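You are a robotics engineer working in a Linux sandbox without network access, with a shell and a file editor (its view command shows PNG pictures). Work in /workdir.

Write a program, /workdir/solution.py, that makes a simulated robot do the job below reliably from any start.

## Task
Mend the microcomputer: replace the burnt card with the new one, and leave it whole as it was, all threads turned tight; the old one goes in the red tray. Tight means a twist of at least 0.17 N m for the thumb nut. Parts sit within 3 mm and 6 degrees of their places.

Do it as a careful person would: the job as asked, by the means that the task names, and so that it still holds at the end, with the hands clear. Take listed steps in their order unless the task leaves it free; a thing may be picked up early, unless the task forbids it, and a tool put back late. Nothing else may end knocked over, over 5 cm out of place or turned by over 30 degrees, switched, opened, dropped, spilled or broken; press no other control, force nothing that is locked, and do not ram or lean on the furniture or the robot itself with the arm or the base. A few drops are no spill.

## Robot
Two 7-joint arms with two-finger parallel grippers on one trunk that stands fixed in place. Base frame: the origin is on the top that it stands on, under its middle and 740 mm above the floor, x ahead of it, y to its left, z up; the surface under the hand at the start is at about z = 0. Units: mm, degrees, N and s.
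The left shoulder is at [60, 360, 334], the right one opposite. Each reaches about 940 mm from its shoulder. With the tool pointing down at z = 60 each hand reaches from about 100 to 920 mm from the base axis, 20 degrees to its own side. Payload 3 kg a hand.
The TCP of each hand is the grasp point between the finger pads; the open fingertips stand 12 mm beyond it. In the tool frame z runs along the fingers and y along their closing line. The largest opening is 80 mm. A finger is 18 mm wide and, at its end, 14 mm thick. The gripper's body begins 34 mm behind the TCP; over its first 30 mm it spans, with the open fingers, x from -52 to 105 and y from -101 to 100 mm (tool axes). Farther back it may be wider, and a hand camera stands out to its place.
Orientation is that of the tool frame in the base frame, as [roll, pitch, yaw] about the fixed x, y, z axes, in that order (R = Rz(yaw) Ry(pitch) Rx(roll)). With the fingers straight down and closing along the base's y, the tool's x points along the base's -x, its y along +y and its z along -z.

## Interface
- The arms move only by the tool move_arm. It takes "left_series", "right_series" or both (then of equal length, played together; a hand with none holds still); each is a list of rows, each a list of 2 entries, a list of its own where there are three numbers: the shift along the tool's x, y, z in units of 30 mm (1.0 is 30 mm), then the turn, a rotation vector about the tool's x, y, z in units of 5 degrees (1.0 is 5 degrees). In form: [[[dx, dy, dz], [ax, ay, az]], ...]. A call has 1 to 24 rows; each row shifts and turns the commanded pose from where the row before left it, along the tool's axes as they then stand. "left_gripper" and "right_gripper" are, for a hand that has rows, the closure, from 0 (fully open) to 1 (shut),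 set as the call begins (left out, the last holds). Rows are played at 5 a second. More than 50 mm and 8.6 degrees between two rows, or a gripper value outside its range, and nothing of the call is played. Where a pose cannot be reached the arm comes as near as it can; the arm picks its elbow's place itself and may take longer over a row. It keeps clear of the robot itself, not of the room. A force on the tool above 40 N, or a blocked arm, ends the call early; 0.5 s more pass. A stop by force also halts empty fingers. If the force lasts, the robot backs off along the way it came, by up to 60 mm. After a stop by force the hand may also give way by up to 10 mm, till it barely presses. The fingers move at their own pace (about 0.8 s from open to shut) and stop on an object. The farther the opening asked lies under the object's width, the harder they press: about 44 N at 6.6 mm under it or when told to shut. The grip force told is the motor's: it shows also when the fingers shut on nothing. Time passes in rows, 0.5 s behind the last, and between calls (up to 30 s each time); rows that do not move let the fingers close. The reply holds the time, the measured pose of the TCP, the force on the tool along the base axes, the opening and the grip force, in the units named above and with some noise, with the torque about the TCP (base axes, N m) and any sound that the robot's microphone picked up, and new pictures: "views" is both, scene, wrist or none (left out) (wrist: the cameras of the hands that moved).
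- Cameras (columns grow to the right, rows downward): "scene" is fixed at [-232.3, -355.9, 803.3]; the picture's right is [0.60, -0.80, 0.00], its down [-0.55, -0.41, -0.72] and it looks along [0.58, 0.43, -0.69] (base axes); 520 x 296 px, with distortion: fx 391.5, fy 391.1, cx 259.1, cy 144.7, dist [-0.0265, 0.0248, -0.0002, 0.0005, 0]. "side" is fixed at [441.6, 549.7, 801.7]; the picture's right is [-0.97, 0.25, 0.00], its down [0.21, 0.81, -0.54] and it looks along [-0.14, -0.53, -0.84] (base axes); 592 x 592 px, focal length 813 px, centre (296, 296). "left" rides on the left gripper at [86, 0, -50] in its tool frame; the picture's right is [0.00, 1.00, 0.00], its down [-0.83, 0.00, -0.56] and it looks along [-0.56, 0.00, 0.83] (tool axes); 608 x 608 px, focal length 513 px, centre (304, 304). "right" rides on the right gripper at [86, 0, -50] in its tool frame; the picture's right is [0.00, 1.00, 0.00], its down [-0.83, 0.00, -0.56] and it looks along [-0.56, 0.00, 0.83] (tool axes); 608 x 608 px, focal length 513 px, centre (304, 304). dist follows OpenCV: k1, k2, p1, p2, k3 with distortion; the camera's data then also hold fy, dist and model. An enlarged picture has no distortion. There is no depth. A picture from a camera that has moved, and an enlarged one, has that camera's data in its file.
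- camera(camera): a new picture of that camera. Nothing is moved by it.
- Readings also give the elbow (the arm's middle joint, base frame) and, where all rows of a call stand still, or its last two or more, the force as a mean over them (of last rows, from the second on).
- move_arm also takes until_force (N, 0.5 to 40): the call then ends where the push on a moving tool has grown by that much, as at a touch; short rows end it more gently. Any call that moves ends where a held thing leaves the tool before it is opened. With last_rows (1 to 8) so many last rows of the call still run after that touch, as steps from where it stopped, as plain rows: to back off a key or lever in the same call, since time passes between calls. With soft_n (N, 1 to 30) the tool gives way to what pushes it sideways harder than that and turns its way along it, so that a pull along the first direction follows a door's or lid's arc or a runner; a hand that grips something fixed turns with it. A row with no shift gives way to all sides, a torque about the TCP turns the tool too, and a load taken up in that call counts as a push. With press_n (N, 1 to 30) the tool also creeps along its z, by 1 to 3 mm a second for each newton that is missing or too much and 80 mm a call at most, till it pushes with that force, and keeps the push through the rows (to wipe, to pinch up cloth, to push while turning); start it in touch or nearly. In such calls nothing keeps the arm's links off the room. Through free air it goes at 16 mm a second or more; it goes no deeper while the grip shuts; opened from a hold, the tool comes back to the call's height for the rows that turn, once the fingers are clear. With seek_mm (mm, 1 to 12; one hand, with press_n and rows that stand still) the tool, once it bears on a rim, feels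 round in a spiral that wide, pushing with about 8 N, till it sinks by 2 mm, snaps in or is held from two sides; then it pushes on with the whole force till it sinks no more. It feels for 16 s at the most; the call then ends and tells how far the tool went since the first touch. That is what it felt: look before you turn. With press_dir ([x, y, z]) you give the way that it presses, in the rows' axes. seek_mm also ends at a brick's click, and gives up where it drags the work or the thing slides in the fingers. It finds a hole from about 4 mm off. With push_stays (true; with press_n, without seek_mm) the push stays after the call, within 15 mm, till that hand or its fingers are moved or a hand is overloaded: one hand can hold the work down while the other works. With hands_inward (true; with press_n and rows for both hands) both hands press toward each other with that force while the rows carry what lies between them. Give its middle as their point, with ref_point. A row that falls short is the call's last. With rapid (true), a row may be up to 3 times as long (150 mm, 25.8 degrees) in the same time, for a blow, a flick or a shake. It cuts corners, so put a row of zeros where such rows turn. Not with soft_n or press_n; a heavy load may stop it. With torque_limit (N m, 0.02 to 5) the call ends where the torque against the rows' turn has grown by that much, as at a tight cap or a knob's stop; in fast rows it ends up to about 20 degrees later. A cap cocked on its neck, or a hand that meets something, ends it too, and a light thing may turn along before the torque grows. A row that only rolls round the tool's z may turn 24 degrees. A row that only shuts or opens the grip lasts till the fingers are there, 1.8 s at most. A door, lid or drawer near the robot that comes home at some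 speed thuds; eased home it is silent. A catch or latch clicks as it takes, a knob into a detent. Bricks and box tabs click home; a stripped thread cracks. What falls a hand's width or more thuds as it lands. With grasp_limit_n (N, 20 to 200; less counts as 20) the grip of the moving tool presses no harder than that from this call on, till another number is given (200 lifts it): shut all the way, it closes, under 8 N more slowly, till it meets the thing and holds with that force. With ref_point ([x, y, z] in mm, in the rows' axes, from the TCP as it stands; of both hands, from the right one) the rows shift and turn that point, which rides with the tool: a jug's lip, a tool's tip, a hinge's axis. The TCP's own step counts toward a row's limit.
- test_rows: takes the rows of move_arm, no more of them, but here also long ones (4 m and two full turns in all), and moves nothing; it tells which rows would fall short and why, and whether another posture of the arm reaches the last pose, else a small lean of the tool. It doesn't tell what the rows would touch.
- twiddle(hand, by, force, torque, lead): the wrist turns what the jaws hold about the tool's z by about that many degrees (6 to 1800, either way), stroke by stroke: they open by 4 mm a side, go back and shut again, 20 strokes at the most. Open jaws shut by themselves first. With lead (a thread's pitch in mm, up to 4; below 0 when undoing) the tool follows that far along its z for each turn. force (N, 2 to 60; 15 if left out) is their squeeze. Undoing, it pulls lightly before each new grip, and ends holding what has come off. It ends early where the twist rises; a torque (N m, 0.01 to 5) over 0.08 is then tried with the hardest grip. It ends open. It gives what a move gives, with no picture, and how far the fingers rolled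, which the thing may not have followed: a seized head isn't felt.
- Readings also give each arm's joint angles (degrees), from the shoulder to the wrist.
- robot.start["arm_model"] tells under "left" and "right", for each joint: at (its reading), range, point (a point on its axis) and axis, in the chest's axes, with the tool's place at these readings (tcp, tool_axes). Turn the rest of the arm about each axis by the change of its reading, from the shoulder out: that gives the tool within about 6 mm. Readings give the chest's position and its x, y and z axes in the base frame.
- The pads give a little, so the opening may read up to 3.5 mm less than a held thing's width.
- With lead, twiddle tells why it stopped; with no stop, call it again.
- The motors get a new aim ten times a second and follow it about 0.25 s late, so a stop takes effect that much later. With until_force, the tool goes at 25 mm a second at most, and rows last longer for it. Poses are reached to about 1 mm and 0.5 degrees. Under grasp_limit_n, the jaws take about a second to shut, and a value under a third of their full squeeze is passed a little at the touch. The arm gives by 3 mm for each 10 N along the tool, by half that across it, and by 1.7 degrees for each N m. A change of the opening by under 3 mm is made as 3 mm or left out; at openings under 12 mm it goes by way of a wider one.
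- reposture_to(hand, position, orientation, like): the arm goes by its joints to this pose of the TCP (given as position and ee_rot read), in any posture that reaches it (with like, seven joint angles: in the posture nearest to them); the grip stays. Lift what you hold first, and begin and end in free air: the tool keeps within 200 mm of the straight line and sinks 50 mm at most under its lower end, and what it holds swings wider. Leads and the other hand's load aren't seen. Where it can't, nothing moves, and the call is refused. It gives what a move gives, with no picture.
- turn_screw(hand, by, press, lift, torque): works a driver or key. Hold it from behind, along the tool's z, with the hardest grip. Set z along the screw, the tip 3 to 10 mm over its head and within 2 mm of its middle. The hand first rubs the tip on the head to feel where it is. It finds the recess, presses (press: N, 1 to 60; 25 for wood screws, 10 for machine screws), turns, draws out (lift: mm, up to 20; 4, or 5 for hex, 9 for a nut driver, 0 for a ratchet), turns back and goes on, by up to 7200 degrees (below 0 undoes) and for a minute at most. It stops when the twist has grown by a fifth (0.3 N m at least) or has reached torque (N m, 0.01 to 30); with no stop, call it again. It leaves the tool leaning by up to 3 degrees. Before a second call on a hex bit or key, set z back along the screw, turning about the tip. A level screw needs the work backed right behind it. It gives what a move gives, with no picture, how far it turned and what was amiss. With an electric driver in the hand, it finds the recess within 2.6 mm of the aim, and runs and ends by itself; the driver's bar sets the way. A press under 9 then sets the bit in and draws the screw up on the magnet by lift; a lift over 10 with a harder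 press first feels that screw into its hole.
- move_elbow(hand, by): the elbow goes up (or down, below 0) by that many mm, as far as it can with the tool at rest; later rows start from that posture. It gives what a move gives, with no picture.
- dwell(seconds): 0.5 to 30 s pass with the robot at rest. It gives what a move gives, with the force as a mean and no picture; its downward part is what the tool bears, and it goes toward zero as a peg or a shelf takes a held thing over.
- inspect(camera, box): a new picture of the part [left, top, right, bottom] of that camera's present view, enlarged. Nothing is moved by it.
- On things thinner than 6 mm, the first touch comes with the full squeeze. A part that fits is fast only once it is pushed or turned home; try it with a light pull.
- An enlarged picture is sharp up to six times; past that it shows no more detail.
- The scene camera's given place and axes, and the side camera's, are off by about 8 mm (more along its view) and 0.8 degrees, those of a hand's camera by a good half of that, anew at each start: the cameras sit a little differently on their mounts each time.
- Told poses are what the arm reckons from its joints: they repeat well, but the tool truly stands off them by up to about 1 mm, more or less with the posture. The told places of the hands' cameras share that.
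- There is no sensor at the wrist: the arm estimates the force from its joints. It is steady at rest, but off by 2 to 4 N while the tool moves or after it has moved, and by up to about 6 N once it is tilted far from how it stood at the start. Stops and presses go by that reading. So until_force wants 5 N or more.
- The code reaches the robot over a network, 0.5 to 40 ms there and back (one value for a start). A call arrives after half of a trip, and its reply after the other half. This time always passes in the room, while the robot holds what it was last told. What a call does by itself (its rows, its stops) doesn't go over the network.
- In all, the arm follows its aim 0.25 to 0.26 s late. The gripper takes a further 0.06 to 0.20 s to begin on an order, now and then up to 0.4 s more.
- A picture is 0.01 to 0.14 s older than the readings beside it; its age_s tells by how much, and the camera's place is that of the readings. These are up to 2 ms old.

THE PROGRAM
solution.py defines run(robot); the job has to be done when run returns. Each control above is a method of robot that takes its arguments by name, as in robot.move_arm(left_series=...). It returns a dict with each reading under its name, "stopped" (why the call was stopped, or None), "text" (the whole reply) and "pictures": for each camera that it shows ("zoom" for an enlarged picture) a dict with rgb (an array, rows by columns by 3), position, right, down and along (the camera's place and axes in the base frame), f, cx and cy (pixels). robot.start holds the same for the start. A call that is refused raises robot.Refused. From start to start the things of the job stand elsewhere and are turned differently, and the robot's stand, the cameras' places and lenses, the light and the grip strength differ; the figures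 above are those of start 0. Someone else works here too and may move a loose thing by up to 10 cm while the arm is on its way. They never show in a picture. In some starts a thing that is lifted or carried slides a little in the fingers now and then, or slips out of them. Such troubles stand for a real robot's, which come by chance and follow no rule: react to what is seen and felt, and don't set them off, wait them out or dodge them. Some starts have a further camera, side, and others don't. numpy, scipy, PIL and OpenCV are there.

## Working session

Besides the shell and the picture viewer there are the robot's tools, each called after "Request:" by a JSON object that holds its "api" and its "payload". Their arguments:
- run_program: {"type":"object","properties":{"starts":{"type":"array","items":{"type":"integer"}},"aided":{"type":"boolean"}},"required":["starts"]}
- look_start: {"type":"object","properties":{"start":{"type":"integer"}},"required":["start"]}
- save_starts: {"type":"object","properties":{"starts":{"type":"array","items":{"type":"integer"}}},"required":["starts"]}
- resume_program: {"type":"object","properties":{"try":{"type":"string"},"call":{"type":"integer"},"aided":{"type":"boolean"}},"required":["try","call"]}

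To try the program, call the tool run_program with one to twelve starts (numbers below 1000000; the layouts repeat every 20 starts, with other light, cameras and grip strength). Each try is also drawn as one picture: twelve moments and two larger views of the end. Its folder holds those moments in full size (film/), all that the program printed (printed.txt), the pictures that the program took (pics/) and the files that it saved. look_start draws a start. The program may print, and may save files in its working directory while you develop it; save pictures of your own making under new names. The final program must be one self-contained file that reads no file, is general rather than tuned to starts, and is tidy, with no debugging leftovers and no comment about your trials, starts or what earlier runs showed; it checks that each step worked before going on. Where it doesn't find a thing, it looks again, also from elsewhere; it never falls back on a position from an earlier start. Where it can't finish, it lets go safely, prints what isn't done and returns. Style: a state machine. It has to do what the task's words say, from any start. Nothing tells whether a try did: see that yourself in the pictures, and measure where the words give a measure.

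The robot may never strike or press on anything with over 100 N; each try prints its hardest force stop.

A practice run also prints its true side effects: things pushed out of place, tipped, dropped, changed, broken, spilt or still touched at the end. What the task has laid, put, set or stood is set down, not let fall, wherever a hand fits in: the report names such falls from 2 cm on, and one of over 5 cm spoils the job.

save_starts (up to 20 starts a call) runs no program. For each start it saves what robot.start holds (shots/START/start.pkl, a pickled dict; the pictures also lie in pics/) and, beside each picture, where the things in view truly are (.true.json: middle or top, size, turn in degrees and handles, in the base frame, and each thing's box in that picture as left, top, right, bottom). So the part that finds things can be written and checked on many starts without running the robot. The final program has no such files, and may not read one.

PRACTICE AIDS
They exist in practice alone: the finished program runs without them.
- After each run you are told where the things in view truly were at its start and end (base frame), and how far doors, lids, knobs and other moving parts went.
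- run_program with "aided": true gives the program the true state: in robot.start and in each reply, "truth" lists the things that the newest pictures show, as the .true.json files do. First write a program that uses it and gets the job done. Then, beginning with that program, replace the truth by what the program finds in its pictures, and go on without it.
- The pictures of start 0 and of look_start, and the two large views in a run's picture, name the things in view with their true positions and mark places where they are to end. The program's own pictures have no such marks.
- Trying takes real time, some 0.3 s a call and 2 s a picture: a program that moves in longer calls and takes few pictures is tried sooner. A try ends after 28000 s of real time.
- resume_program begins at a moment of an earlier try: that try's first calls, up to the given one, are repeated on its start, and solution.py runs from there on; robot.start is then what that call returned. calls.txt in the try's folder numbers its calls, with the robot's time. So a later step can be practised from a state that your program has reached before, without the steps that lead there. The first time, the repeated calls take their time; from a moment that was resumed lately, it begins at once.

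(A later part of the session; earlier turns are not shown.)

```bash
cd /workdir/dev; sed -n 420,700p job.py
```

```text
        self.right.stand_by()
        for x, y in ((410, 450), (320, 140), (300, -110)):
            arm.swing(hand_pose(x, y, 430, 0, 34))
            views.append(arm.look())
        guesses = [guess for view in views for guess in self.cage.guesses([view])]
        if not guesses:
            raise Trouble('the microcomputer cannot be found')
        self.cage.last = max(guesses, key=first)[1]
        arm.swing(self.over_cage(arm, 360))
        self.calibrate()
        for view in views:
            view.T = view.told @ arm.mount
        self.room = Room(views, [self.left.shoulder, self.right.shoulder])
        self.found(self.cage, self.cage.T)
        for thing, height in ((self.tray, 24), (self.new, 68)):
            guesses = [guess for k in range(3) for guess in thing.guesses(views[k:] + views[:k], None, [height])]
            score, T = max(guesses, key=first, default=(0, None))
            note('    survey', thing.name, round(score, 2), show(T))  #dev
            if score > 0.5:
                self.found(thing, T)
            thing.lose(thing.T if score > 0.5 else self.cage.T)

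    def grip_on_stud(self, nut, yaw):
        """Takes a fresh grip on a nut that sits on its stud, at this yaw of the wrist."""
        arm = self.arm
        arm.roll_to(yaw, opening=nut.opening - 3)
        grip = nut.grip(nut.T, hand_pose(0, 0, 0, yaw)[:3, :3])
        if arm.z > grip[2, 3] + 10:
            arm.go(raised(grip, 20), 10)
            touched = arm.feel(grip, 8, 4)
        else:
            touched = arm.go(grip)
        if touched or not arm.shut(nut):
            nut.lose()
            raise Trouble(f'the fingers missed the {nut.name}')

    def undo(self, nut):
        if nut.height is None:
            return
        arm = self.usual[nut]
        self.see_cage(arm, 165, nut.side * STUD_Y)
        low, high = arm.roll_range(nut.middle)
        for _ in range(14):
            self.grip_on_stud(nut, low)
            if arm.roll_to(high):
                raise Trouble(f'the {nut.name} does not turn')
            self.on_stud(nut, min(nut.height + PITCH * (high - low) / 360, THREAD))
            before = arm.z
            if nut.height > THREAD / 2 and not arm.feel(raised(arm.T, 6), 5, 1):
                nut.T, nut.height = raised(nut.T, arm.z - before), None
                self.hold(nut)
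                return self.lift()
            arm.open(nut.opening - 3)
        raise Trouble(f'the {nut.name} does not come off')

    def park(self, thing):
        """Puts a thing down, upright and with room about it. One that has fallen like that may stay."""
        if self.arm.load is not thing:
            self.locate(thing)
            if thing in self.nuts and thing.height is not None:
                return f'undo the {thing.name}'
            self.room.remove(thing.name)
            clear = self.room.height(carry(thing.T, thing.cloud), 8) < 1
            arm, grip = self.plan_grip(thing)
            if clear and tilt_of(thing.T) < thing.level and not self.hindrance(thing, arm, inv(grip) @ thing.T):
                return None
            self.take(thing)
        self.put_down()
        return f'put the {thing.name} aside'

    def plan_lay(self, arm, hold):
        """The cost and tool pose for holding the burnt card as flat as the room allows, its low edge in the tray."""
        tools = np.array([self.tray.T @ hand_pose(0, 0, 0, yaw, tilt) for tilt in range(-25, 56, 5) for yaw in range(0, 360, 10)])
        cards, costs = tools @ hold, []
        for tool, card in zip(tools, cards):
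            down = -card[:2, 2] / (np.linalg.norm(card[:2, 2]) + 1e-6)
            tool[:2, 3] += self.tray.T[:2, 3] - carry(card, (0, 0, -70))[:2] + 35 * down
            tool[2, 3] += Tray.FLOOR - carry(tool @ hold, self.old.cloud)[:, 2].min()
            steep = abs(90 - tilt_of(card))
            costs.append(max(steep, 30) + 100 * (steep > 68) + 0.2 * abs(wrap(yaw_of(tool) - yaw_of(self.tray.T), 90)))
        costs = costs + arm.strain(tools) + self.room.crowding(tools, self.old.opening)
        return next(((costs[k], tools[k]) for k in np.argsort(costs) if costs[k] < 130 and arm.reaches(tools[k])), (np.inf, None))

    def pull(self):
        card = self.old
        if self.slot is not None and (card.T is None or self.arm.load):
            return
        self.use(self.left)
        self.locate(self.tray)
        view = self.see_cage(self.left, 165)
        yellow = painted([view], np.array([self.cage.slot(y) for y in Cage.SLOTS]), Card.paint[:1])
        note('    slots', yellow)  #dev
        if yellow.max() < 0.15:
            raise Trouble('none of the cards is like the new one')
        self.slot = Cage.SLOTS[yellow.argmax()]
        self.found(card, self.cage.slot(self.slot))
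        grips = [self.slot_grip(card, self.left, tilt) for tilt in (0, -15, 25)]
        costs = [self.plan_lay(self.left, inv(grip) @ card.T)[0] for grip in grips]
        note('    lays', np.array(costs))  #dev
        self.grasp_in_slot(card, grips[np.argmin(np.add(costs, (0, 12, 12)))])
        self.cage.filled = [y for y in Cage.SLOTS if y != self.slot]
        self.lift()

    def slot_grip(self, card, arm, tilt):
        like = card.T @ hand_pose(0, 0, 0, 90 * arm.sense, tilt)
        return min(card.grips(card.T), key=lambda T: angle_between(T, like))

    def grasp_in_slot(self, card, grip):
        self.arm.go(drawn_back(grip, 45), opening=card.opening)
        self.grasp(card, grip)

    def scrap(self):
        card, tray = self.old, self.tray
        self.locate(tray)
        if self.arm.load is not card:
            self.locate(card)
            offset = carry(inv(tray.T) @ card.T, (0, 0, -35))
            if np.abs(offset[:2]).max() < 30 and offset[2] < 22:
                return None
            self.take(card)
        goal = self.plan_lay(self.arm, self.arm.hold)[1]
        note('    lay', show(goal))  #dev
        if goal is None:
            self.put_down()
            raise Trouble('the tray cannot be reached in this grip')
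        self.travel(raised(goal, 45))
        before = tray.T
        self.confirm(tray)
        self.lower(pose(tray.T[:3, 3] - before[:3, 3]) @ goal)
        self.release()
        card.lose()
        return 'lay the burnt card in the tray'

    def in_slot(self, card):
        """True if a card stands in the slot's guides."""
        offset = inv(self.cage.slot(self.slot)) @ card.T
        return np.all(np.abs(offset[:3, 3]) < (3, 5, 6)) and angle_between(offset, pose()) < 6

    def insert(self):
        card = self.new
        if not self.arm.load:
            self.use(self.right)
            self.locate(card)
        self.locate(self.cage)
        if not self.arm.load and self.in_slot(card):
            return
        arm = self.fetch(card)
        self.travel(raised(self.cage.slot(self.slot), 90) @ inv(arm.hold))
        self.confirm(self.cage)
        arm.descend(raised(self.cage.slot(self.slot), 50) @ inv(arm.hold))
        self.aim(card)
        self.confirm(self.cage)
        goal = self.cage.slot(self.slot) @ inv(arm.hold)
        arm.go(raised(goal, 43), 5)
        arm.feel(raised(goal, -3), 8, 2)
        if arm.z > goal[2, 3] + 5:
            raise Trouble('the new card does not go into its slot')

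    def seat(self):
        """The card is home when it has snapped in, or stands as low as the others after being pressed twice."""
        card = self.new
        if self.arm.load is not card:
            self.locate(card)
            if not self.in_slot(card):
                return 'put the new card in its slot'
            self.see_cage(self.right, 165)
            self.found(card, self.cage.slot(self.slot))
            self.grasp_in_slot(card, self.slot_grip(card, self.right, 0))
        arm = self.arm
        arm.play([STILL] * 10, press_n=28, press_dir=(-arm.T[2, :3]).tolist())
        snapped, self.presses = 'snap' in arm.reply['text'], self.presses + 1
        arm.feel(raised(arm.T, 9), 30, 2)
        self.release()
        view = self.see_cage(arm, 165)
        T, share = fit([view], Model(card.solids[:1]), self.cage.slot(self.slot), (2, 0.3, 3, 0, 2, 0), (12, 6, 3, 2))
        note('    seated', snapped, show(inv(self.cage.slot(self.slot)) @ T), share); compare(card, T)  #dev
        if not snapped and (self.presses < 2 or T[2, 3] > self.cage.slot(self.slot)[2, 3] + 1.5):
            raise Trouble('the new card has not snapped in')
        self.cage.filled = Cage.SLOTS

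    def lid_is_on(self):
        return distance(self.lid.T, self.cage.last) < 3.5 and angle_between(self.lid.T, self.cage.last) < 2

    def close(self):
        lid = self.lid
        if self.arm.load is not lid:
            self.locate(lid)
            if self.lid_is_on():
                self.cage.closed = True
                return self.found(self.cage, upright(*lid.T[:2, 3], LID_TOP, yaw_of(lid.T)))
            if lid.bottom < LID_TOP / 2:
                self.see_cage(self.plan_grip(lid)[0], 165)
        arm = self.fetch(lid)
        self.travel(raised(self.cage.last, 30) @ inv(arm.hold))
        self.aim(lid)
        goal = self.cage.last @ inv(arm.hold)
        arm.go(raised(goal, 18), 5)
        arm.feel(raised(goal, -6), 7, 1.5)
        if arm.z > goal[2, 3] + 2:
            self.put_down()
            raise Trouble('the lid does not go over the studs')
        self.release()
        self.confirm(lid)
        return 'put the lid on'

    def nut_over_stud(self, nut, height):
        """The tool pose that holds a nut upright, with its foot over the stud, this high above its seat."""
        arm = self.arm
        tool = self.over_cage(arm, 0) @ pose(R=turn('y', lean_of(arm.hold)))
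        foot = (0, 0, -nut.LENGTH)
        return pose(carry(self.stud(nut, height), foot) - carry(tool @ arm.hold, foot)) @ tool

    def set_nut(self, nut):
        self.locate(self.cage)
        self.locate(nut)
        if nut.height is not None:
            return
        arm = self.fetch(nut)
        self.travel(self.nut_over_stud(nut, 30))
        self.confirm(self.cage)
        self.aim(nut)
        seat = self.nut_over_stud(nut, 0)
        arm.go(raised(seat, 16), 5)
        arm.feel(raised(seat, 2), 5, 1)
        if arm.z > seat[2, 3] + THREAD + 2:
            arm.play([STILL] * 2, press_n=6, seek_mm=3)
        if arm.z > seat[2, 3] + THREAD + 2:
            raise Trouble(f'the {nut.name} does not go over its stud')
        self.release()
        self.on_stud(nut, THREAD)

    def gauge(self, nut):
        """Measures how far a nut on its stud stands above its seat."""
        T, share = fit([self.arm.look()], nut.model_at(nut.T), nut.T, (0.7, 0.7, 2, 0, 0, 0), (12, 6, 3, 2))
        note('    height', show(T), round(share, 2)); compare(nut, T)  #dev
        if share > 0.5:
            self.on_stud(nut, nut.height + T[2, 3] - nut.T[2, 3])

    def tighten(self, nut):
        """Runs the nut down in long strokes, pressing till the thread has caught, and then pulls it tight."""
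        again = f'set the {nut.name} on its stud'
        if nut.height is None:
            return again
        arm = self.usual[nut]
        self.see_cage(arm, 165, nut.side * STUD_Y)
        low, high = arm.roll_range(nut.middle)
        for stroke in range(14):
            self.grip_on_stud(nut, high)
            press = {'press_n': 5} if nut.height > THREAD - 1.2 else {}
            stopped = arm.roll_to(low, torque_limit=0.3, **press)
            self.on_stud(nut, nut.height - PITCH * (high - arm.heading(arm.T)) / 360)
            arm.open(nut.opening - 3)
            self.gauge(nut)
            if stopped or (stroke > 3 and nut.height > THREAD - 1.2):
                break
        if nut.height > 1.5:
            self.undo(nut)
            return again
        self.grip_on_stud(nut, (low + high) / 2)
        arm.read(self.robot.twiddle(hand=arm.hand, by=360, force=15, torque=0.3, lead=PITCH))
        if 'rose to the torque' not in arm.reply['text']:
            raise Trouble(f'the {nut.name} is not tight yet')
        self.see_cage(arm, 165, nut.side * STUD_Y)
        return None


def run(robot):
    robot = Counted(robot)  #dev
    return develop(robot, Job)  #dev
    Job(robot).run()
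```

```bash
cd /workdir/dev; cat things.py room.py
```

```text
def blobs(view, colour, size):
    """The middles of the picture's best patches of a colour and about this size (mm)."""
    span, image = view.span(size), view.colours[colour] * view.clear
    level = cv2.GaussianBlur(cv2.blur(image, (span, span)) - cv2.blur(image, (3 * span, 3 * span)), (0, 0), span / 8)
    found = []
    while len(found) < 40 and level.max() > 0.12:
        row, column = np.unravel_index(level.argmax(), level.shape)
        found.append((column, row))
        cv2.circle(level, (int(column), int(row)), span, 0, -1)
    return np.array(found, float).reshape(-1, 2)


class Patch:
    """Points of a thing that have a colour. Given a normal, they show only from that side."""

    def __init__(self, colour, points, normal=None, grazing=0.15):
        self.colour, self.points, self.normal, self.grazing = colour, np.array(points, float), normal, grazing

    def shown(self, view, poses):
        """Where the points are at each pose, and how well they face the camera."""
        spots = carry_each(poses, self.points)
        if self.normal is None:
            return spots, 1.0
        sight = view.eye - spots[:, 0]
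        facing = np.sum(sight * (poses[:, :3, :3] @ self.normal), 1) / np.linalg.norm(sight, axis=1)
        return spots, ramp(facing, self.grazing, self.grazing + 0.25)[:, None]


class Halo(Patch):
    """A ring about a point of a thing that always faces the camera."""

    def __init__(self, colour, middle, radius):
        super().__init__(colour, [middle])
        self.ring = arc((0, 0, 0), radius, count=20).points

    def shown(self, view, poses):
        return carry_each(poses, self.points) + self.ring @ view.T[:3, :3].T, 1.0


def painted(views, poses, paint):
    """How well the pictures' colours agree with a list of patches at each of several poses, from 0 to 1."""
    total, weight = 0.3 * np.log(0.3), 0.3
    for view in views:
        for patch in paint:
            spots, facing = patch.shown(view, poses)
            uv = view.project(spots)
            seen = view.sees(uv) * facing
            agreement = np.sum(view.sample(view.colours[patch.colour], uv) * seen, 1) / (seen.sum(1) + 1e-6)
            total, weight = total + seen.mean(1) * np.log(agreement + 0.02), weight + seen.mean(1)
    return np.exp(total / weight)


def orientations(leans, yaws, rolls=(0,)):
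    return np.array([turn('z', yaw) @ turn('x', lean) @ turn('y', roll) for lean in leans for yaw in yaws for roll in rolls])


class Thing:
    """A part of the job. `T` is its pose, or None while it is lost; `last` is the pose it was last known in.

    For finding it, a kind of thing gives its `paint` and `solids`, the `centre` and `size` of its first patch,
    the `heights` at which that may be, and the `turns` it may lie in. For holding it, it gives the `handle` point
    and how far beyond the TCP that should be (`depth`); the fingers close along its x axis. It comes free within
    `lift` mm and `pull` N, lies on the bench at the tilts `rests`, and is fitted with the hand's tilt within `leans`.
    """
    slack, axes, halo, level, leans = (3, 3, 2, 3, 3, 3), [1, 2], [], 3, (-15, 20)

    def __init__(self, name):
        self.name, self.T, self.last = name, None, None

    def lose(self, last=None):
        self.T, self.last = None, self.last if last is None else last

    @property
    def middle(self):
        return carry(self.last, self.centre)

    @property
    def bottom(self):
        return carry(self.last, self.cloud)[:, 2].min()

    def guesses(self, views, near=None, heights=None):
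        """Rough poses with their scores, best first: a few at each patch of its colour."""
        colour, found = self.paint[0].colour, []
        seeds = blobs(views[0], colour, self.size)
        if near is not None:
            seeds = seeds[np.linalg.norm(views[0].on_plane(seeds, near[2]) - near, axis=1) < 75][:4]
        core = [Patch(colour, self.centre + self.size * block(*[(-0.3, 0.3)] * 3, 0.3))] + self.halo
        turns = np.array([pose(-R @ self.centre, R) for R in self.turns])
        for uv in seeds[:8]:
            middles = np.array([pose(views[0].on_plane(uv, z) + shift) for z in heights or self.heights
                                for shift in self.size * block((-0.2, 0.2), (-0.2, 0.2), (0, 0), 0.1)])
            middles = middles[np.argsort(-painted(views, middles @ pose(-self.centre), core))[:30]]
            likely = turns[np.argsort(-self.likeness(views, middles[0] @ turns))[:200]]
            poses = (middles[:, None] @ likely).reshape(-1, 4, 4)
            scores = self.likeness(views, poses)
            for _ in range(1 if near is None else 3):
                best = poses[scores.argmax()]
                found.append(self.polish(views, best))
                scores[np.sum(poses[:, :3, self.axes] * best[:3, self.axes], 1).min(1) > 0.9] = 0
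        return sorted(found, key=first, reverse=True)

    def likeness(self, views, poses):
        """How well the colours agree with each pose; a pose below the bench counts for little."""
        return painted(views, poses, self.paint) * ramp((poses[:, 2, :3] @ self.cloud.T).min(1) + poses[:, 2, 3], -16, -5)

    def polish(self, views, T):
        """The score and the pose near T that the colours bear out best."""
        trials = np.random.default_rng(0).normal(size=(150, 6)) * self.slack * (1, 1, 1, 3, 3, 3)
        about = pose(self.centre)
        for scale in (1.0, 0.7, 0.5, 0.3):
            scores = self.likeness(views, T @ about @ nudge(scale * trials) @ inv(about))
            T = T @ about @ nudge(scale * trials[np.argsort(-scores)[:8]].mean(0)) @ inv(about)
        return self.likeness(views, T[None])[0], T

    def model_at(self, T):
        return Model(self.solids)

    def refit(self, views, T, reaches=(12, 6, 3, 2)):
        """A better pose near T, and how well edges and colours bear it out, from 0 to 1."""
        T, share = fit(views, self.model_at(T), T, self.slack, reaches)
        note('    refit', self.name, show(T), 'share %.2f' % share, self.paint and painted(views, T[None], self.paint).round(2))  #dev
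        return share * min(1, painted(views, T[None], self.paint)[0] / 0.6 if self.paint else 1), T

    def measure(self, view):
        return self.refit([view], self.T)

    def kept_turn(self, T):
        """1 if a pose is turned like the last one, down to -1 for the opposite."""
        return np.sum(T[:3, self.axes] * self.last[:3, self.axes], 0).min()

    def fit_in_hand(self, view, tool, hold):
        """Seeks it round its supposed place between the fingers. Returns the share of edges found and the hold."""
        about = pose(carry(hold, self.handle))
        slides = np.insert(block((-6, 6), (-6, 9), (-48, 48), 3), [1, 2, 3], 0, axis=1)
        slides = slides[np.argsort(np.linalg.norm(slides * (1, 1, 1, 1, 0.5, 1), axis=1))]
        starts = tool @ about @ nudge(slides) @ inv(about) @ hold
        best = (0.0, starts[0])
        for T in self.likely_starts(view, starts):
            T, share = fit([view], self.model_in_hand, T, (1, 3, 3, 5, 1.5, 1.5), (12, 6, 3, 2))
            note('    in hand', show(inv(tool) @ T), 'share %.2f' % share)  #dev
            best = max(best, (share, T), key=first)
            if best[0] > self.sure:
                break
        return best[0], inv(tool) @ best[1]

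    def likely_starts(self, view, starts):
        return starts[:24]

    def grip(self, T, R):
        """The tool pose with the orientation R that takes it at the pose T, the fingertips clear of what it lies on."""
        tool = pose(carry(T, self.handle), R) @ pose((0, 0, -self.depth))
        tips = carry(tool, finger_cloud(self.opening))[:, 2].min()
        return raised(tool, max(0, carry(T, self.cloud)[:, 2].min() + 1.2 - tips))

    def squared(self, hold):
        """A hold as the closed fingers make it: centred, and with its x axis on their line."""
        if abs(hold[1, 2]) > 0.6:
            return hold
        x, z = np.array([0, np.copysign(1, hold[1, 0]), 0]), hold[:3, 2] * (1, 0, 1)
        z = z / np.linalg.norm(z)
        return pose(carry(hold, self.handle) * (1, 0, 1), np.column_stack([x, np.cross(z, x), z])) @ pose(-self.handle)


class Tray(Thing):
    FLOOR = 4.0
    rim = np.vstack([block((x, x), (-57, 57), (26, 26)) for x in (-57, 57)]
                    + [block((-57, 57), (y, y), (26, 26)) for y in (-57, 57)])
    cloud = np.vstack([rim, block((-50, 50), (-50, 50), (0, 0), 25)])
    solids = [box((-57.5, 57.5), (-57.5, 57.5), (0, 26), 2)]
    paint = [Patch('red', block((-53, 53), (-53, 53), (24, 24), 13)), Patch('not red', rim * (1.13, 1.13, 1))]
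    centre, size, heights, turns = np.array([0, 0, 24]), 90, [24], orientations([0], range(-45, 45, 5))
    slack = (4, 4, 0, 0, 0, 3)


class Card(Thing):
    """Its frame lies in the middle of the tab's top, with the chips toward -y. It is held by the tab's ends."""
    cloud = np.vstack([block((-35, 35), (0, 0), (-70, -12)), block((-18, 18), (-4.5, 4.5), (-16, 0), 18)])
    solids = [box((-18, 18), (-4.5, 4.5), (-16, 0), 1), box((-35, 35), (-0.8, 0.8), (-62, -12)),
              box((-17.5, 27.5), (-0.8, 0.8), (-70, -61))]
    chips = np.array([(x, 0, z) for x in (-21, -7, 7, 21) for z in (-30, -35, -49)], float)
    board = np.vstack([block((x, x), (0, 0), (-57, -15), 7) for x in (-32, 32)] + [chips])
    paint = [Patch('yellow', block((-16, 16), (-2.5, 2.5), (-14, -2), 5)), Patch('board', board),
             Patch('not green', chips - (0, 3, 0), (0, -1, 0)), Patch('green', chips, (0, 1, 0))]
    centre, size, heights = np.array([0, 0, -8]), 14, range(4, 150, 3)
    turns = np.vstack([orientations((0, 15, -15, 88, -88), range(0, 360, 10)),
                       orientations((30, -30, 50, -50, 70, -70), range(0, 360, 20), range(-90, 91, 30))])
    handle, depth, width, opening, squeeze, lift, pull = np.array([0, 0, -8]), 10.4, 35.5, 52, 60, 45, 20
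    rests, model_in_hand, sure = (90, -90), Model(solids), 0.84

    def model_at(self, T):
        """Standing, it is in its stand or in the cage, and only its top shows."""
        return self.top if tilt_of(T) < 25 else Model(self.solids)

    def top(self, eye):
        edges = Model(self.solids)(eye)
        return edges.where(edges.points[:, 2] > -27)

    def likely_starts(self, view, starts):
        return [starts[0], *starts[np.argsort(-painted([view], starts, self.paint))[:8]], *starts[1:12]]

    def grips(self, T):
        """The fingers may lean any way about the tab's length, and end just short of the board."""
        found = []
        for yaw in (90, -90):
            for lean in range(-120, 121, 5):
                tool = self.grip(T, (T @ hand_pose(0, 0, 0, yaw, lean))[:3, :3])
                finger = carry(inv(T) @ tool, block((-9, 9), (0, 0), (-8, FINGERTIP), 1))
                level = finger[np.abs(finger[:, 1]) < 2, 2]
                if len(level) and tilt_of(tool) > 123:
                    found.append(pose(T[:3, 2] * (-10.9 - level.min())) @ tool)
        return found


class BurntCard(Card):
    paint = [Patch('yellow', block((-16, -8), (-2.5, 2.5), (-14, -2), 4)), Patch('board', Card.board),
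             Patch('not green', Card.chips - (0, 3, 0), (0, -1, 0))]
    centre, size, leans = np.array([-12, 0, -8]), 11, (-180, 180)


class Nut(Thing):
    """Its frame lies in the middle of its top. `side` tells its stud; `height` is how far above its seat it is on it."""
    LENGTH = 17.0
    cloud = np.vstack([arc((0, 0, z), radius, count=16).points for radius, z in ((12, 0), (12, -10), (6.5, -LENGTH))])
    solids = [round_body(((11.7, 0), (12.6, -0.9), (12.6, -9.4), (11.7, -10.3))), round_body(((6.5, -9.5), (6.5, -LENGTH)))]
    hole = arc((0, 0, 0), 3.5, count=20, hole=True)
    halo = [Halo('not dark', (0, 0, -5), 19)]
    paint = [Patch('dark', np.vstack([arc((0, 0, z), 10.5, count=12).points for z in (-1.5, -8.5)])), *halo,
             Patch('dark', arc((0, 0, 0), 5, count=6).points, (0, 0, 1)),
             Patch('yellow', arc((0, 0, -15.5), 4, count=8).points, (0, 0, -1), -0.3)]
    centre, size, heights = np.array([0, 0, -5]), 18, range(5, 141, 3)
    turns = np.vstack([orientations((0, 180), [0]), orientations((25, 49, 70, 90, 120, 150), range(0, 360, 15))])
    slack, axes, level = (3, 3, 2, 4, 4, 0), [2], 12
    handle, depth, width, opening, squeeze, lift, pull = centre, 6.0, 23.5, 36, 30, 10, 6
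    rests, model_in_hand, sure = (0,), Model(solids, [hole]), 0.88

    def __init__(self, name, side):
        super().__init__(name)
        self.side, self.height = side, 0.0

    def lose(self, last=None):
        super().lose(last)
        self.height = None

    def likeness(self, views, poses):
        """Its colours tell little of its tilt; in doubt, it is upright."""
        return super().likeness(views, poses) * (0.95 + 0.05 * ramp(poses[:, 2, 2], 0.9, 1))

    def model_at(self, T):
        return Model(self.solids if tilt_of(T) > 25 else self.solids[:1], [self.hole])

    def grips(self, T):
        """Any way round; for a nut that lies, also squarely across its axis."""
        yaws, tilts = list(range(0, 360, 15)), [0, -25, 25, 40, 50]
        if 10 < tilt_of(T) < 170:
            yaws += [np.degrees(np.arctan2(T[1, 2], T[0, 2])) + half for half in (0, 180)]
            tilts += [min(tilt_of(T), 50)]
        return [self.grip(T, hand_pose(0, 0, 0, yaw, tilt)[:3, :3]) for yaw in yaws for tilt in tilts]


class Lid(Thing):
    """Its frame lies in the middle of its top face, y through the holes. It is held across its handle."""
    cloud = np.vstack([block((-45, 45), (-82, 82), (-2, -2)), block((-7, 7), (-20, 20), (23, 23))])
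    solids = [box((-45, 45), (-82, 82), (-2, 0))]
    paint, centre, heights = None, np.zeros(3), (2, 12, LID_TOP, LID_TOP + 9)
    handle, depth, width, opening, squeeze, lift, pull = np.array([0, 0, 10]), 5.0, 13.5, 34, 40, 16, 9
    rests, model_in_hand, sure = (0,), staticmethod(lid_model), 0.93

    def guesses(self, views, near=None, heights=None):
        """The best rough pose, if any; of the two that look alike, the one nearer to its last turn."""
        middle, half = (views[0].on_plane(views[0].centre, 50), 200) if near is None else (near, 70)
        yaws = np.arange(-90, 90, 3) + (0 if self.last is None else yaw_of(self.last))
        score, T = spot_lid(views[0], middle, half, heights or self.heights, yaws)
        return [(score + 0.2, T)] if score > 0.3 else []

    def measure(self, view):
        """The vent slots repeat, so the whole pattern is sought too."""
        starts = [self.T] + [T for _, T in self.guesses([view], self.T[:3, 3], [self.T[2, 3]])[:1]]
        return max((self.refit([view], T) for T in starts), key=first)

    def model_at(self, T):
        return lid_model

    def grips(self, T):
        return [self.grip(T, (T @ hand_pose(0, 0, 0, yaw))[:3, :3]) for yaw in (90, -90)]


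class Cage(Lid):
    """It has the frame of its closed lid. While it is open, it is seen by the tops of the cards in it."""
    SLOTS, TAB_TOP = (42, 14, -14, -42), -4.4
    cloud = np.vstack([block((-54, 54), (-82, 82), (-LID_TOP, -LID_TOP)), block((-54, 54), (-82, 82), (-75, -75)),
                       block((-44, 44), (-78, 78), (-3, -3)), [(0, STUD_Y, 12), (0, -STUD_Y, 12)]])
    tabs = [Patch('red', block((-16, 16), (40, 44), (-18, -6), 5)), Patch('blue', block((-16, 16), (-16, -12), (-18, -6), 5))]
    centre, size, turns, slack = np.array([0, 42, -12]), 14, orientations([0], range(0, 360, 4)), (3, 3, 0, 0, 0, 2)
    closed, filled = True, SLOTS

    @property
    def paint(self):
        return None if self.closed else self.tabs

    def slot(self, y):
        """The pose of a card that is home in a slot."""
        return self.T @ pose((0, y, self.TAB_TOP))

    def model_at(self, T):
        return lid_model if self.closed else self.card_tops

    def card_tops(self, eye):
        tops = [Solid(solid.corners + (0, y, self.TAB_TOP)) for y in self.filled for solid in Card.solids[:2]]
        edges = Model(tops, screens=[box((-43, 43), (y - 7, y + 7), (-80, -3)) for y in (-STUD_Y, STUD_Y)])(eye)
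        return edges.where(edges.points[:, 2] > -24)

    def guesses(self, views, near=None, heights=None):
        if self.closed:
            return Lid.guesses(self, views, near, [LID_TOP])
        return Thing.guesses(self, views, near, [LID_TOP + self.centre[2]])


class Room:
    """Heights of what stands on the bench, on a grid; what was not seen to be bare top counts as tall."""
    CELL, CORNER, SHAPE = 4.0, np.array([-60.0, -620.0]), (190, 350)
    UNKNOWN, WALL = 130.0, 400.0

    def __init__(self, views, shoulders):
        self.xy = self.CORNER + self.CELL * np.stack(np.indices(self.SHAPE), -1)
        pixels = [view.project(np.dstack([self.xy, np.zeros(self.SHAPE)])) for view in views]
        seen = np.array([view.sees(uv) for view, uv in zip(views, pixels)])
        warm, green = np.moveaxis([view.sample(view.hues, uv) for view, uv in zip(views, pixels)], -1, 0)
        plain = seen & (np.abs(green - np.median(green[seen])) < 0.3)
        mat, wood = np.percentile(warm[plain], (6, 80))
        bare = plain & ((np.abs(warm - mat) < 0.16) | (np.abs(warm - wood - 0.14) < 0.33))
        blocked = cv2.morphologyEx((~bare.any(0)).astype(np.uint8), cv2.MORPH_OPEN, np.ones((3, 3)))
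        self.fixed = np.where(seen.any(0), self.UNKNOWN * blocked, self.WALL)
        self.add_leaflet(blocked * seen.any(0), 1 - blocked)
        for centre, radius in [((-20, 0), 50)] + [(shoulder, 100) for shoulder in shoulders]:
            self.fixed[np.linalg.norm(self.xy - centre, axis=-1) < radius] = self.WALL
        self.things, self.grown = {}, {}

    def add_leaflet(self, blocked, bare):
        """Finds the leaning board of the leaflet, the one tall thing near the work, as a wedge."""
        steps = self.CELL * np.arange(-70, 71)
        grid = np.stack(np.meshgrid(steps, steps, indexing='ij'), -1)
        evidence = cv2.copyMakeBorder(np.float32(blocked) - bare, 70, 70, 70, 70, cv2.BORDER_CONSTANT)
        best, foot = 0.6, None
        for yaw in range(-40, 41, 2):
            depth, along = np.moveaxis(grid @ turn('z', yaw)[:2, :2], -1, 0)
            board = (depth >= 0) & (depth < 60) & (np.abs(along) < 210)
            around = (depth > -30) & (depth < 60) & (np.abs(along) < 240)
            score = cv2.matchTemplate(evidence, np.float32(2 * board) - around, cv2.TM_CCORR) / around.sum()
            cell = np.unravel_index(score.argmax(), score.shape)
            if score[cell] > best:
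                best, foot = score[cell], upright(*self.xy[cell], 0, yaw)
        note('leaflet', round(best, 2), show(foot))  #dev
        if foot is not None:
            depth, along = np.moveaxis((self.xy - foot[:2, 3]) @ foot[:2, :2], -1, 0)
            wedge = (depth > -12) & (np.abs(along) < 215)
            self.fixed[wedge] = np.where(depth > 200, self.WALL, np.clip(2 * depth + 15, 0, 270))[wedge]

    def cells(self, points):
        cells = np.round((points[..., :2] - self.CORNER) / self.CELL).astype(int)
        return tuple(np.moveaxis(np.clip(cells, 0, np.subtract(self.SHAPE, 1)), -1, 0))

    def spread(self, heights, margin):
        size = 2 * round(margin / self.CELL) + 1
        return cv2.dilate(heights, cv2.getStructuringElement(cv2.MORPH_ELLIPSE, (size, size)))

    def place(self, name, points):
        """Notes where a known thing stands now. The first time, it takes the place of its blot in the map."""
        heights = np.zeros(self.SHAPE)
        np.maximum.at(heights, self.cells(points), np.maximum(points[:, 2], 2))
        if name not in self.things:
            outline = cv2.convexHull(np.int32(np.column_stack(self.cells(points)[::-1])))
            blot = self.spread(cv2.fillConvexPoly(np.zeros(self.SHAPE, np.uint8), outline, 1), 24)
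            self.fixed[(blot > 0) & (self.fixed == self.UNKNOWN)] = 0
        self.things[name], self.grown = heights, {}

    def remove(self, name):
        self.things[name], self.grown = np.zeros(self.SHAPE), {}

    def gap(self, points, margin=10):
        """How far each set of points (..., n, 3) stays above what stands within `margin` of it."""
        if margin not in self.grown:
            self.grown[margin] = self.spread(np.max([self.fixed, *self.things.values()], 0), margin)
        return np.min(points[..., 2] - self.grown[margin][self.cells(points)], -1)

    def height(self, points, margin):
        """The height of the tallest thing within `margin` of each set of points, seen from above."""
        return -self.gap(points * (1, 1, 0), margin)

    def crowding(self, tools, opening):
        """A cost for each tool pose: 0 where the hand is well clear of everything, 50 or more where it may touch."""
        body, fingers = carry_each(tools, HAND_BODY), carry_each(tools, finger_cloud(opening))
        return sum(cost * (self.gap(body, margin) < 4) + cost / 2 * (self.gap(fingers, margin) < 0.5)
                   for margin, cost in ((4, 100), (12, 10), (20, 3)))

    def safe_heights(self, tools, cloud):
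        """For each tool pose, the height at which a cloud (tool frame) is well clear of what is below it."""
        points = carry_each(tools, cloud) - tools[:, None, 2:3, 3] * UP
        return np.minimum(np.maximum(15 - self.gap(points), 30 - points[..., 2].min(1)), 350)

    def free_spot(self, uses, footprint, opening):
        """The best shift and turn along the bench for a thing's footprint and the (arm, tool pose) pairs that go with it."""
        places = np.dstack([self.xy, np.zeros(self.SHAPE)])[::4, ::4].reshape(-1, 1, 3)
        frames = nudge([(*place, 0, 0, yaw) for place in places[self.height(places, 30) < 1, 0] for yaw in range(0, 360, 15)])
        arm, tools = uses[0][0], frames @ uses[0][1]
        costs = (np.linalg.norm((tools - arm.T)[:, :2, 3], axis=1) + 0.6 * np.abs(arm.heading(tools) - arm.heading(arm.T))
                 + 8 * sum(user.strain(frames @ T) for user, T in uses))
        order = np.argsort(costs)[:np.isfinite(costs).sum()]
        for some in np.array_split(order, len(order) // 4000 + 1):
            under = carry_each(frames[some], footprint)
            crowding = sum(self.crowding(frames[some] @ T, opening) for _, T in uses)
            crowding = crowding + sum(cost * (self.height(under, margin) > 1) for margin, cost in ((16, 100), (28, 8), (44, 4)))
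            best = np.argsort(costs[some] + 12 * crowding)
            for frame in frames[some][best[crowding[best] < 30][:40]]:
                if all(user.reaches(frame @ T) for user, T in uses):
                    return frame
        return None
```

```bash
cd /workdir/dev; cat vis.py lidvis.py
```

```text
from collections import Counter
from contextlib import suppress
from functools import cached_property

import cv2
import numpy as np
from scipy.ndimage import maximum_filter1d
from scipy.optimize import least_squares
from scipy.spatial import ConvexHull
from scipy.spatial.transform import Rotation as Rot

UP = np.array([0.0, 0.0, 1.0])


def first(pair):
    return pair[0]


def pose(p=(0, 0, 0), R=None):
    T = np.eye(4)
    T[:3, 3] = p
    if R is not None:
        T[:3, :3] = R
    return T


def turn(axis, degrees):
    return Rot.from_euler(axis, degrees, degrees=True).as_matrix()


def upright(x, y, z, yaw=0.0):
    return pose((x, y, z), turn('z', yaw))


def nudge(v):
    """Pose from three shifts (mm) and a rotation vector (degrees); several poses from rows of them."""
    v = np.asarray(v, float)
    T = np.tile(np.eye(4), v.shape[:-1] + (1, 1))
    T[..., :3, 3], T[..., :3, :3] = v[..., :3], Rot.from_rotvec(np.radians(v[..., 3:])).as_matrix()
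    return T


def inv(T):
    return pose(-T[:3, :3].T @ T[:3, 3], T[:3, :3].T)


def carry(T, points):
    return np.asarray(points, float) @ T[:3, :3].T + T[:3, 3]


def yaw_of(T):
    return np.degrees(np.arctan2(T[1, 0], T[0, 0]))


def tilt_of(T):
    return np.degrees(np.arccos(np.clip(T[2, 2], -1, 1)))


def angle_between(A, B):
    return np.degrees(np.arccos(np.clip((np.trace(A[:3, :3].T @ B[:3, :3]) - 1) / 2, -1, 1)))


def distance(A, B):
    return np.linalg.norm((A - B)[:3, 3])


def wrap(angle, period=360.0):
    return (angle + period / 2) % period - period / 2


def raised(T, by):
    return pose((0, 0, by)) @ T


def drawn_back(T, by):
    """A tool pose moved back along its fingers."""
    return T @ pose((0, 0, -by))


def carry_each(poses, points):
    """The points as each of several poses puts them: (poses, points, 3)."""
    poses = np.asarray(poses)
    return points @ poses[:, :3, :3].transpose(0, 2, 1) + poses[:, None, :3, 3]


def block(xs, ys, zs, step=10.0):
    """Points that fill a box given by three (low, high) pairs."""
    axes = [np.linspace(low, high, int(np.ceil((high - low) / step)) + 1) for low, high in (xs, ys, zs)]
    return np.stack(np.meshgrid(*axes, indexing='ij'), -1).reshape(-1, 3)


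def ramp(values, zero, one):
    return np.clip((values - zero) / (one - zero), 0, 1)


class View:
    """A hand camera's picture.

    `mount` corrects the camera's told pose; `screens` are the solids, with their poses,
    that the hand itself puts in front of the camera.
    """

    def __init__(self, picture, mount, screens):
        self.rgb, self.screens = np.asarray(picture['rgb'], np.float32), screens
        self.f = picture['f']
        self.centre = np.array([picture['cx'], picture['cy']]) - 0.5
        axes = np.column_stack([picture['right'], picture['down'], picture['along']])
        self.told = pose(picture['position'], Rot.from_matrix(axes).as_matrix())
        self.T = self.told if mount is None else self.told @ mount
        self.smooth = cv2.GaussianBlur(self.rgb, (0, 0), 0.6)

    @property
    def eye(self):
        return self.T[:3, 3]

    def pixels(self, local):
        return self.f * local[..., :2] / np.maximum(local[..., 2:], 1e-3) + self.centre

    def project(self, points):
        return self.pixels(carry(inv(self.T), points))

    def shows(self, uv, margin=0):
        h, w = self.rgb.shape[:2]
        return np.all((uv >= margin) & (uv <= np.array([w, h]) - 1 - margin), axis=-1)

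    def unhidden(self, points):
        return ~np.any([solid.hides(carry(inv(T), points), carry(inv(T), self.eye)) for solid, T in self.screens], 0)

    @cached_property
    def clear(self):
        """1 at the pixels that no screen covers, else 0."""
        mask = np.ones(self.rgb.shape[:2], np.float32)
        for solid, T in self.screens:
            cv2.fillConvexPoly(mask, cv2.convexHull(np.int32(self.project(carry(T, solid.corners)))), 0)
        return cv2.erode(mask, np.ones((5, 5), np.uint8))

    def sees(self, uv):
        return self.shows(uv, 2) & (self.sample(self.clear, uv) > 0.5)

    @cached_property
    def hues(self):
        """Red against blue and green against both, as logarithms: these hardly change in shadow."""
        r, g, b = np.moveaxis(np.log(cv2.GaussianBlur(self.rgb, (0, 0), 1.0) + 2), -1, 0)
        return np.dstack([r - b, 2 * g - r - b])

    @cached_property
    def colours(self):
        """How well each pixel answers to some named colours, from 0 to 1."""
        warm, green = np.moveaxis(self.hues, -1, 0)
        grey = cv2.GaussianBlur(self.rgb.mean(2), (0, 0), 1.0) + 5
        around = cv2.morphologyEx(grey, cv2.MORPH_CLOSE, np.ones((self.span(45),) * 2, np.uint8))
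        red, dark = ramp(green, -0.3, -0.55) * ramp(warm, 0.6, 0.9), ramp(grey / around, 0.8, 0.55)
        board = ramp(green, 0.25, 0.5) * ramp(warm, 0.45, 0.2)
        return {'yellow': ramp(green, 0.28, 0.5) * ramp(warm, 0.45, 0.7), 'red': red, 'not red': 1 - red,
                'green': board, 'not green': 1 - board, 'blue': ramp(warm, -0.45, -0.8),
                'board': np.maximum(board, 0.7 * ramp(grey, 50, 35)),
                'dark': dark * ramp(np.abs(green), 0.5, 0.25), 'not dark': 1 - dark}

    def span(self, size):
        """About how many pixels a length on the bench covers."""
        return int(np.clip(size * self.f / self.eye[2], 3, 300)) | 1

    def on_plane(self, uv, z):
        uv = np.asarray(uv, float)
        rays = np.concatenate([(uv - self.centre) / self.f, np.ones(uv.shape[:-1] + (1,))], -1)
        rays = rays @ self.T[:3, :3].T
        return self.eye + rays * ((z - self.eye[2]) / rays[..., 2:])

    def sample(self, image, uv):
        uv = uv.astype(np.float32)
        return cv2.remap(image, uv[..., 0], uv[..., 1], cv2.INTER_LINEAR, borderMode=cv2.BORDER_REPLICATE)

    def plan(self, image, middle, z, half, cell):
        """The image laid on the level plane z (rows along x, columns along y)."""
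        steps = np.arange(-half, half + cell / 2, cell)
        x, y = np.meshgrid(middle[0] + steps, middle[1] + steps, indexing='ij')
        points = np.stack([x, y, np.full_like(x, z)], -1)
        uv = self.project(points)
        return self.sample(image, uv), self.shows(uv), points


class Edges:
    """Points on a thing's edges, with their directions.

    `side` points across each edge, out of the face that it bounds; `sign` is +1 where
    that face is brighter than what lies beyond, -1 where darker and 0 where unknown.
    """

    def __init__(self, points, side, along, sign=0):
        self.points = np.asarray(points, float).reshape(-1, 3)
        self.side = np.broadcast_to(np.asarray(side, float), self.points.shape)
        self.along = np.broadcast_to(np.asarray(along, float), self.points.shape)
        self.sign = np.broadcast_to(sign, len(self.points))

    def __add__(self, other):
        return Edges(*(np.concatenate([getattr(self, k), getattr(other, k)])
                       for k in ('points', 'side', 'along', 'sign')))

    def where(self, keep):
        return Edges(self.points[keep], self.side[keep], self.along[keep], self.sign[keep])

    def facing_away(self, eye):
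        """Keeps the edges whose side wall is hidden from the eye."""
        return self.where(np.sum((eye - self.points) * self.side, 1) < 0)


def line(a, b, side, sign=0, step=2.0):
    a, b = np.array(a, float), np.array(b, float)
    length = np.linalg.norm(b - a)
    count = max(1, round(length / step))
    return Edges(a + np.outer((np.arange(count) + 0.5) / count, b - a), side, (b - a) / length, sign)


def arc(centre, radius, start=0, end=360, count=36, sign=0, hole=False):
    a = np.radians(start + (end - start) * (np.arange(count) + 0.5) / count)
    out = np.column_stack([np.cos(a), np.sin(a), 0 * a])
    return Edges(np.asarray(centre) + radius * out, -out if hole else out, np.cross(UP, out), sign)


def joined(parts):
    parts = list(parts)
    return sum(parts[1:], parts[0])


class Solid:
    """A convex body."""

    def __init__(self, corners, sign=0):
        self.corners = np.asarray(corners, float)
        hull = ConvexHull(self.corners)
        self.planes = hull.equations
        lines, faces = [], []
        for (i, k), j in np.ndenumerate(hull.neighbors):
            m, n = self.planes[[i, j], :3]
            if i < j and m @ n < 0.9999:
                lines.append(line(*self.corners[np.delete(hull.simplices[i], k)], m + n, sign))
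                faces += [(i, j)] * len(lines[-1].points)
        self.edges, self.faces = joined(lines), np.array(faces)

    def outline(self, eye):
        front = (self.planes @ np.r_[eye, 1] > 0)[self.faces]
        return self.edges.where(front[:, 0] != front[:, 1])

    def hides(self, points, eye):
        """True where the body lies between a point and the eye."""
        start = points @ self.planes[:, :3].T + self.planes[:, 3] + 0.1
        end = self.planes @ np.r_[eye, 1] + 0.1
        share = start / np.where(start == end, 1e-9, start - end)
        enter = np.where(start > 0, np.where(end > 0, np.inf, share), 0).max(-1)
        return enter < np.where((start <= 0) & (end > 0), share, 1).min(-1)


def box(xs, ys, zs, bevel=0.0):
    """A box from three (low, high) pairs, with bevelled edges."""
    corners = np.array([(x, y, z) for x in xs for y in ys for z in zs], float)
    inward = np.sign(corners.mean(0) - corners) * bevel
    return Solid(np.vstack([corners + inward * (1 - axis) for axis in np.eye(3)]) if bevel else corners)


def round_body(rings, sign=0, middle=(0, 0), count=32):
    """A body of revolution from (radius, height) pairs."""
    return Solid(np.vstack([arc((*middle, z), radius, count=count).points for radius, z in rings]), sign)


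class Model:
    """A thing as a camera sees it: the outlines of its solids and the marks on them."""

    def __init__(self, solids, marks=(), screens=()):
        self.solids, self.marks, self.screens = solids, list(marks), list(screens)

    def __call__(self, eye):
        edges = joined([solid.outline(eye) for solid in self.solids] + self.marks)
        hidden = np.any([solid.hides(edges.points, eye) for solid in self.solids + self.screens], 0)
        return edges.where(~hidden)


FINGER = Solid([(x * s, y, z) for s in (-1, 1) for x, y, z in
                ((10.5, -1.5, 13.2), (10.5, 15, 13.2), (10.5, -1.5, -10), (13, 14, -36), (13, 45, -36))])


def match_edges(view, edges, T, reach):
    """Seeks each edge point across its line, up to `reach` pixels from where T puts it."""
    to_camera = inv(view.T) @ T
    uv = view.pixels(carry(to_camera, edges.points))
    along = view.pixels(carry(to_camera, edges.points + 0.1 * edges.along)) - uv
    along /= np.linalg.norm(along, axis=1, keepdims=True) + 1e-12
    normal = along[:, ::-1] * [1, -1]
    outward = view.pixels(carry(to_camera, edges.points + 0.1 * edges.side)) - uv
    normal *= np.where(np.sum(outward * normal, 1) < 0, -1, 1)[:, None]
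    offsets = np.arange(-reach - 1.5, reach + 1.6, 0.5)
    across = uv[:, None] + offsets[None, :, None] * normal[:, None]
    profile = np.mean([view.sample(view.smooth, across + k * along[:, None]) for k in (-1.5, 0, 1.5)], 0)
    fall = (profile[:, :-4] - profile[:, 4:]) / (profile.mean(1, keepdims=True) + 20)
    offsets = offsets[2:-2]
    strength = np.where(edges.sign[:, None] == 0, np.sqrt(np.mean(fall ** 2, 2)),
                        edges.sign[:, None] * fall.mean(2))
    inner = strength[:, 1:-1]
    peak = (inner >= strength[:, :-2]) & (inner > strength[:, 2:]) & (inner > 0.035)
    merit = np.where(peak, np.sqrt(np.abs(inner)) * np.exp(-0.7 * (offsets[1:-1] / reach) ** 2), 0)
    rows, best = np.arange(len(uv)), merit.argmax(1) + 1
    a, b, c = (strength[rows, best + k] for k in (-1, 0, 1))
    shift = offsets[best] + 0.25 * (a - c) / np.minimum(a - 2 * b + c, -1e-6)
    shown = view.shows(uv, 4) & view.unhidden(carry(T, edges.points))
    found = shown & (merit.max(1) > 0)
    return edges.points[found], (uv + shift[:, None] * normal)[found], normal[found], shown.sum()


def misfit(view, match, to_camera):
    points, uv, normal, _ = match
    return np.sum((view.pixels(carry(to_camera, points)) - uv) * normal, 1)


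def fit(views, model, T, slack, reaches=(8, 5, 3, 2)):
    """Moves the pose T till model(eye) lies on the pictures' edges.

    `slack` holds the expected errors of T along and about its own axes (0: fixed).
    Returns the pose and the share of edge points that agree with it.
    """
    slack = np.array(slack, float)
    free = slack > 0

    def posed(x):
        v = np.zeros(6)
        v[free] = x * slack[free]
        return T @ nudge(v)

    x, share = np.zeros(free.sum()), 0.0
    for reach in reaches:
        now = posed(x)
        matches = [match_edges(v, model(carry(inv(now), v.eye)), now, reach) for v in views]
        if sum(len(m[0]) for m in matches) < 12:
            return T, 0.0

        def errors(x):
            return np.concatenate([misfit(v, m, inv(v.T) @ posed(x)) for v, m in zip(views, matches)])

        scale = max(0.4, reach / 4)
        x = least_squares(lambda x: np.r_[softened(errors(x), scale), x], x, max_nfev=15).x
        share = np.sum(np.abs(errors(x)) < 1.0) / sum(m[3] for m in matches)
    return posed(x), share


def softened(errors, scale):
    """Residuals whose squares grow only logarithmically, so that stray edges count little."""
    return np.sign(errors) * np.sqrt(np.log1p((errors / scale) ** 2))


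LID_TOP = 105.0
STUD_Y = 72.0
SLOTS = [(side * 27.0, 9.0 * k) for side in (-1, 1) for k in range(-6, 7)]
LID_EDGES = joined(
    [line((x - 9, y + s * 2.09, 0), (x + 9, y + s * 2.09, 0), (0, -s, 0), 0, 4.5) for x, y in SLOTS for s in (-1, 1)]
    + [arc((x + s * 8.75, y, 0), 2, 45 - 90 * s, 135 - 90 * s, 2, 0, True) for x, y in SLOTS for s in (-1, 1)]
    + [line((s * 45, -76, 0), (s * 45, 76, 0), (s, 0, 0), 0, 3) for s in (-1, 1)]
    + [line((-39, s * 82, 0), (39, s * 82, 0), (0, s, 0), 0, 2) for s in (-1, 1)])
LID_SCREENS = [box((-8, 8), (-21, 21), (0, 24))] + [box((-13, 13), (y - 13, y + 13), (0, 18)) for y in (-STUD_Y, STUD_Y)]


def lid_model(eye):
    """The lid's edges; its frame lies in the middle of its top face, y through the holes."""
    edges = LID_EDGES.facing_away(eye)
    return edges.where(~np.any([screen.hides(edges.points, eye) for screen in LID_SCREENS], 0))


def slot_stencil(yaw, cell):
    steps = np.arange(-76, 76 + cell / 2, cell)
    grid = np.stack(np.meshgrid(steps, steps, indexing='ij'), -1) @ turn('z', yaw)[:2, :2]
    x, y = np.abs(grid[..., 0]), grid[..., 1]
    off = np.hypot(np.maximum(np.abs(x - 27) - 9, 0), y - 9 * np.clip(np.round(y / 9), -6, 6))
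    inside = (x > 11) & (x < 43) & (np.abs(y) < 64)
    stencil = np.clip(off - 2, -0.7, 0.7)
    return ((stencil - stencil[inside].mean()) * inside).astype(np.float32), inside.astype(np.float32)


def spot_lid(view, middle, half, heights, yaws):
    """Finds the lid's vent slots by correlation. Returns a score and a rough pose."""
    cell, best = 1.0, (0.0, None)
    shades = np.uint8(90 * np.log(view.smooth / 20 + 1))
    stencils = [(yaw, *slot_stencil(yaw, cell)) for yaw in yaws]
    for z in heights:
        flat, shown, points = view.plan(shades, middle, z, half + 76, cell)
        flat = -np.minimum(np.abs(np.float32(flat) - cv2.medianBlur(flat, 27)).max(2) / 90, 0.5)
        flat = (flat - cv2.blur(flat, (31, 31))) * shown
        for yaw, stencil, inside in stencils:
            energy = cv2.matchTemplate(flat * flat, inside, cv2.TM_CCORR) + 0.002 * inside.sum()
            score = cv2.matchTemplate(flat, stencil, cv2.TM_CCORR) / np.sqrt(energy) / np.linalg.norm(stencil)
            i, j = np.unravel_index(score.argmax(), score.shape)
            if score[i, j] > best[0]:
                best = (float(score[i, j]), pose(points[i + 76, j + 76], turn('z', yaw)))
    return best


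def calibrate(views, lid):
    """Finds a hand camera's true mount from views of the closed lid, and the lid's pose."""
    matches = []
    for view in views:
        score, rough = spot_lid(view, lid[:2, 3], 28, LID_TOP + np.arange(-16, 17, 4.0),
                                yaw_of(lid) + np.arange(-3, 4, 1.5))
        if score < 0.35:
            return None
        T, share = fit([view], lid_model, rough, (3, 3, 3, 1, 1, 1), (6, 4, 3, 2, 2))
        if share < 0.5:
            return None
        matches.append(match_edges(view, lid_model(carry(inv(T), view.eye)), T, 2))

    def errors(x):
        mount, T = nudge(x[:6]), upright(x[6], x[7], LID_TOP, x[8])
        return np.concatenate([misfit(v, m, inv(v.told @ mount) @ T) for v, m in zip(views, matches)])

    x = np.r_[np.zeros(6), lid[:2, 3], yaw_of(lid)]
    prior = np.array([5, 5, 8, 0.5, 0.5, 0.5])
    x = least_squares(lambda x: np.r_[errors(x) / 2, x[:6] / prior], x).x
    return nudge(x[:6]), upright(x[6], x[7], LID_TOP, x[8])
```

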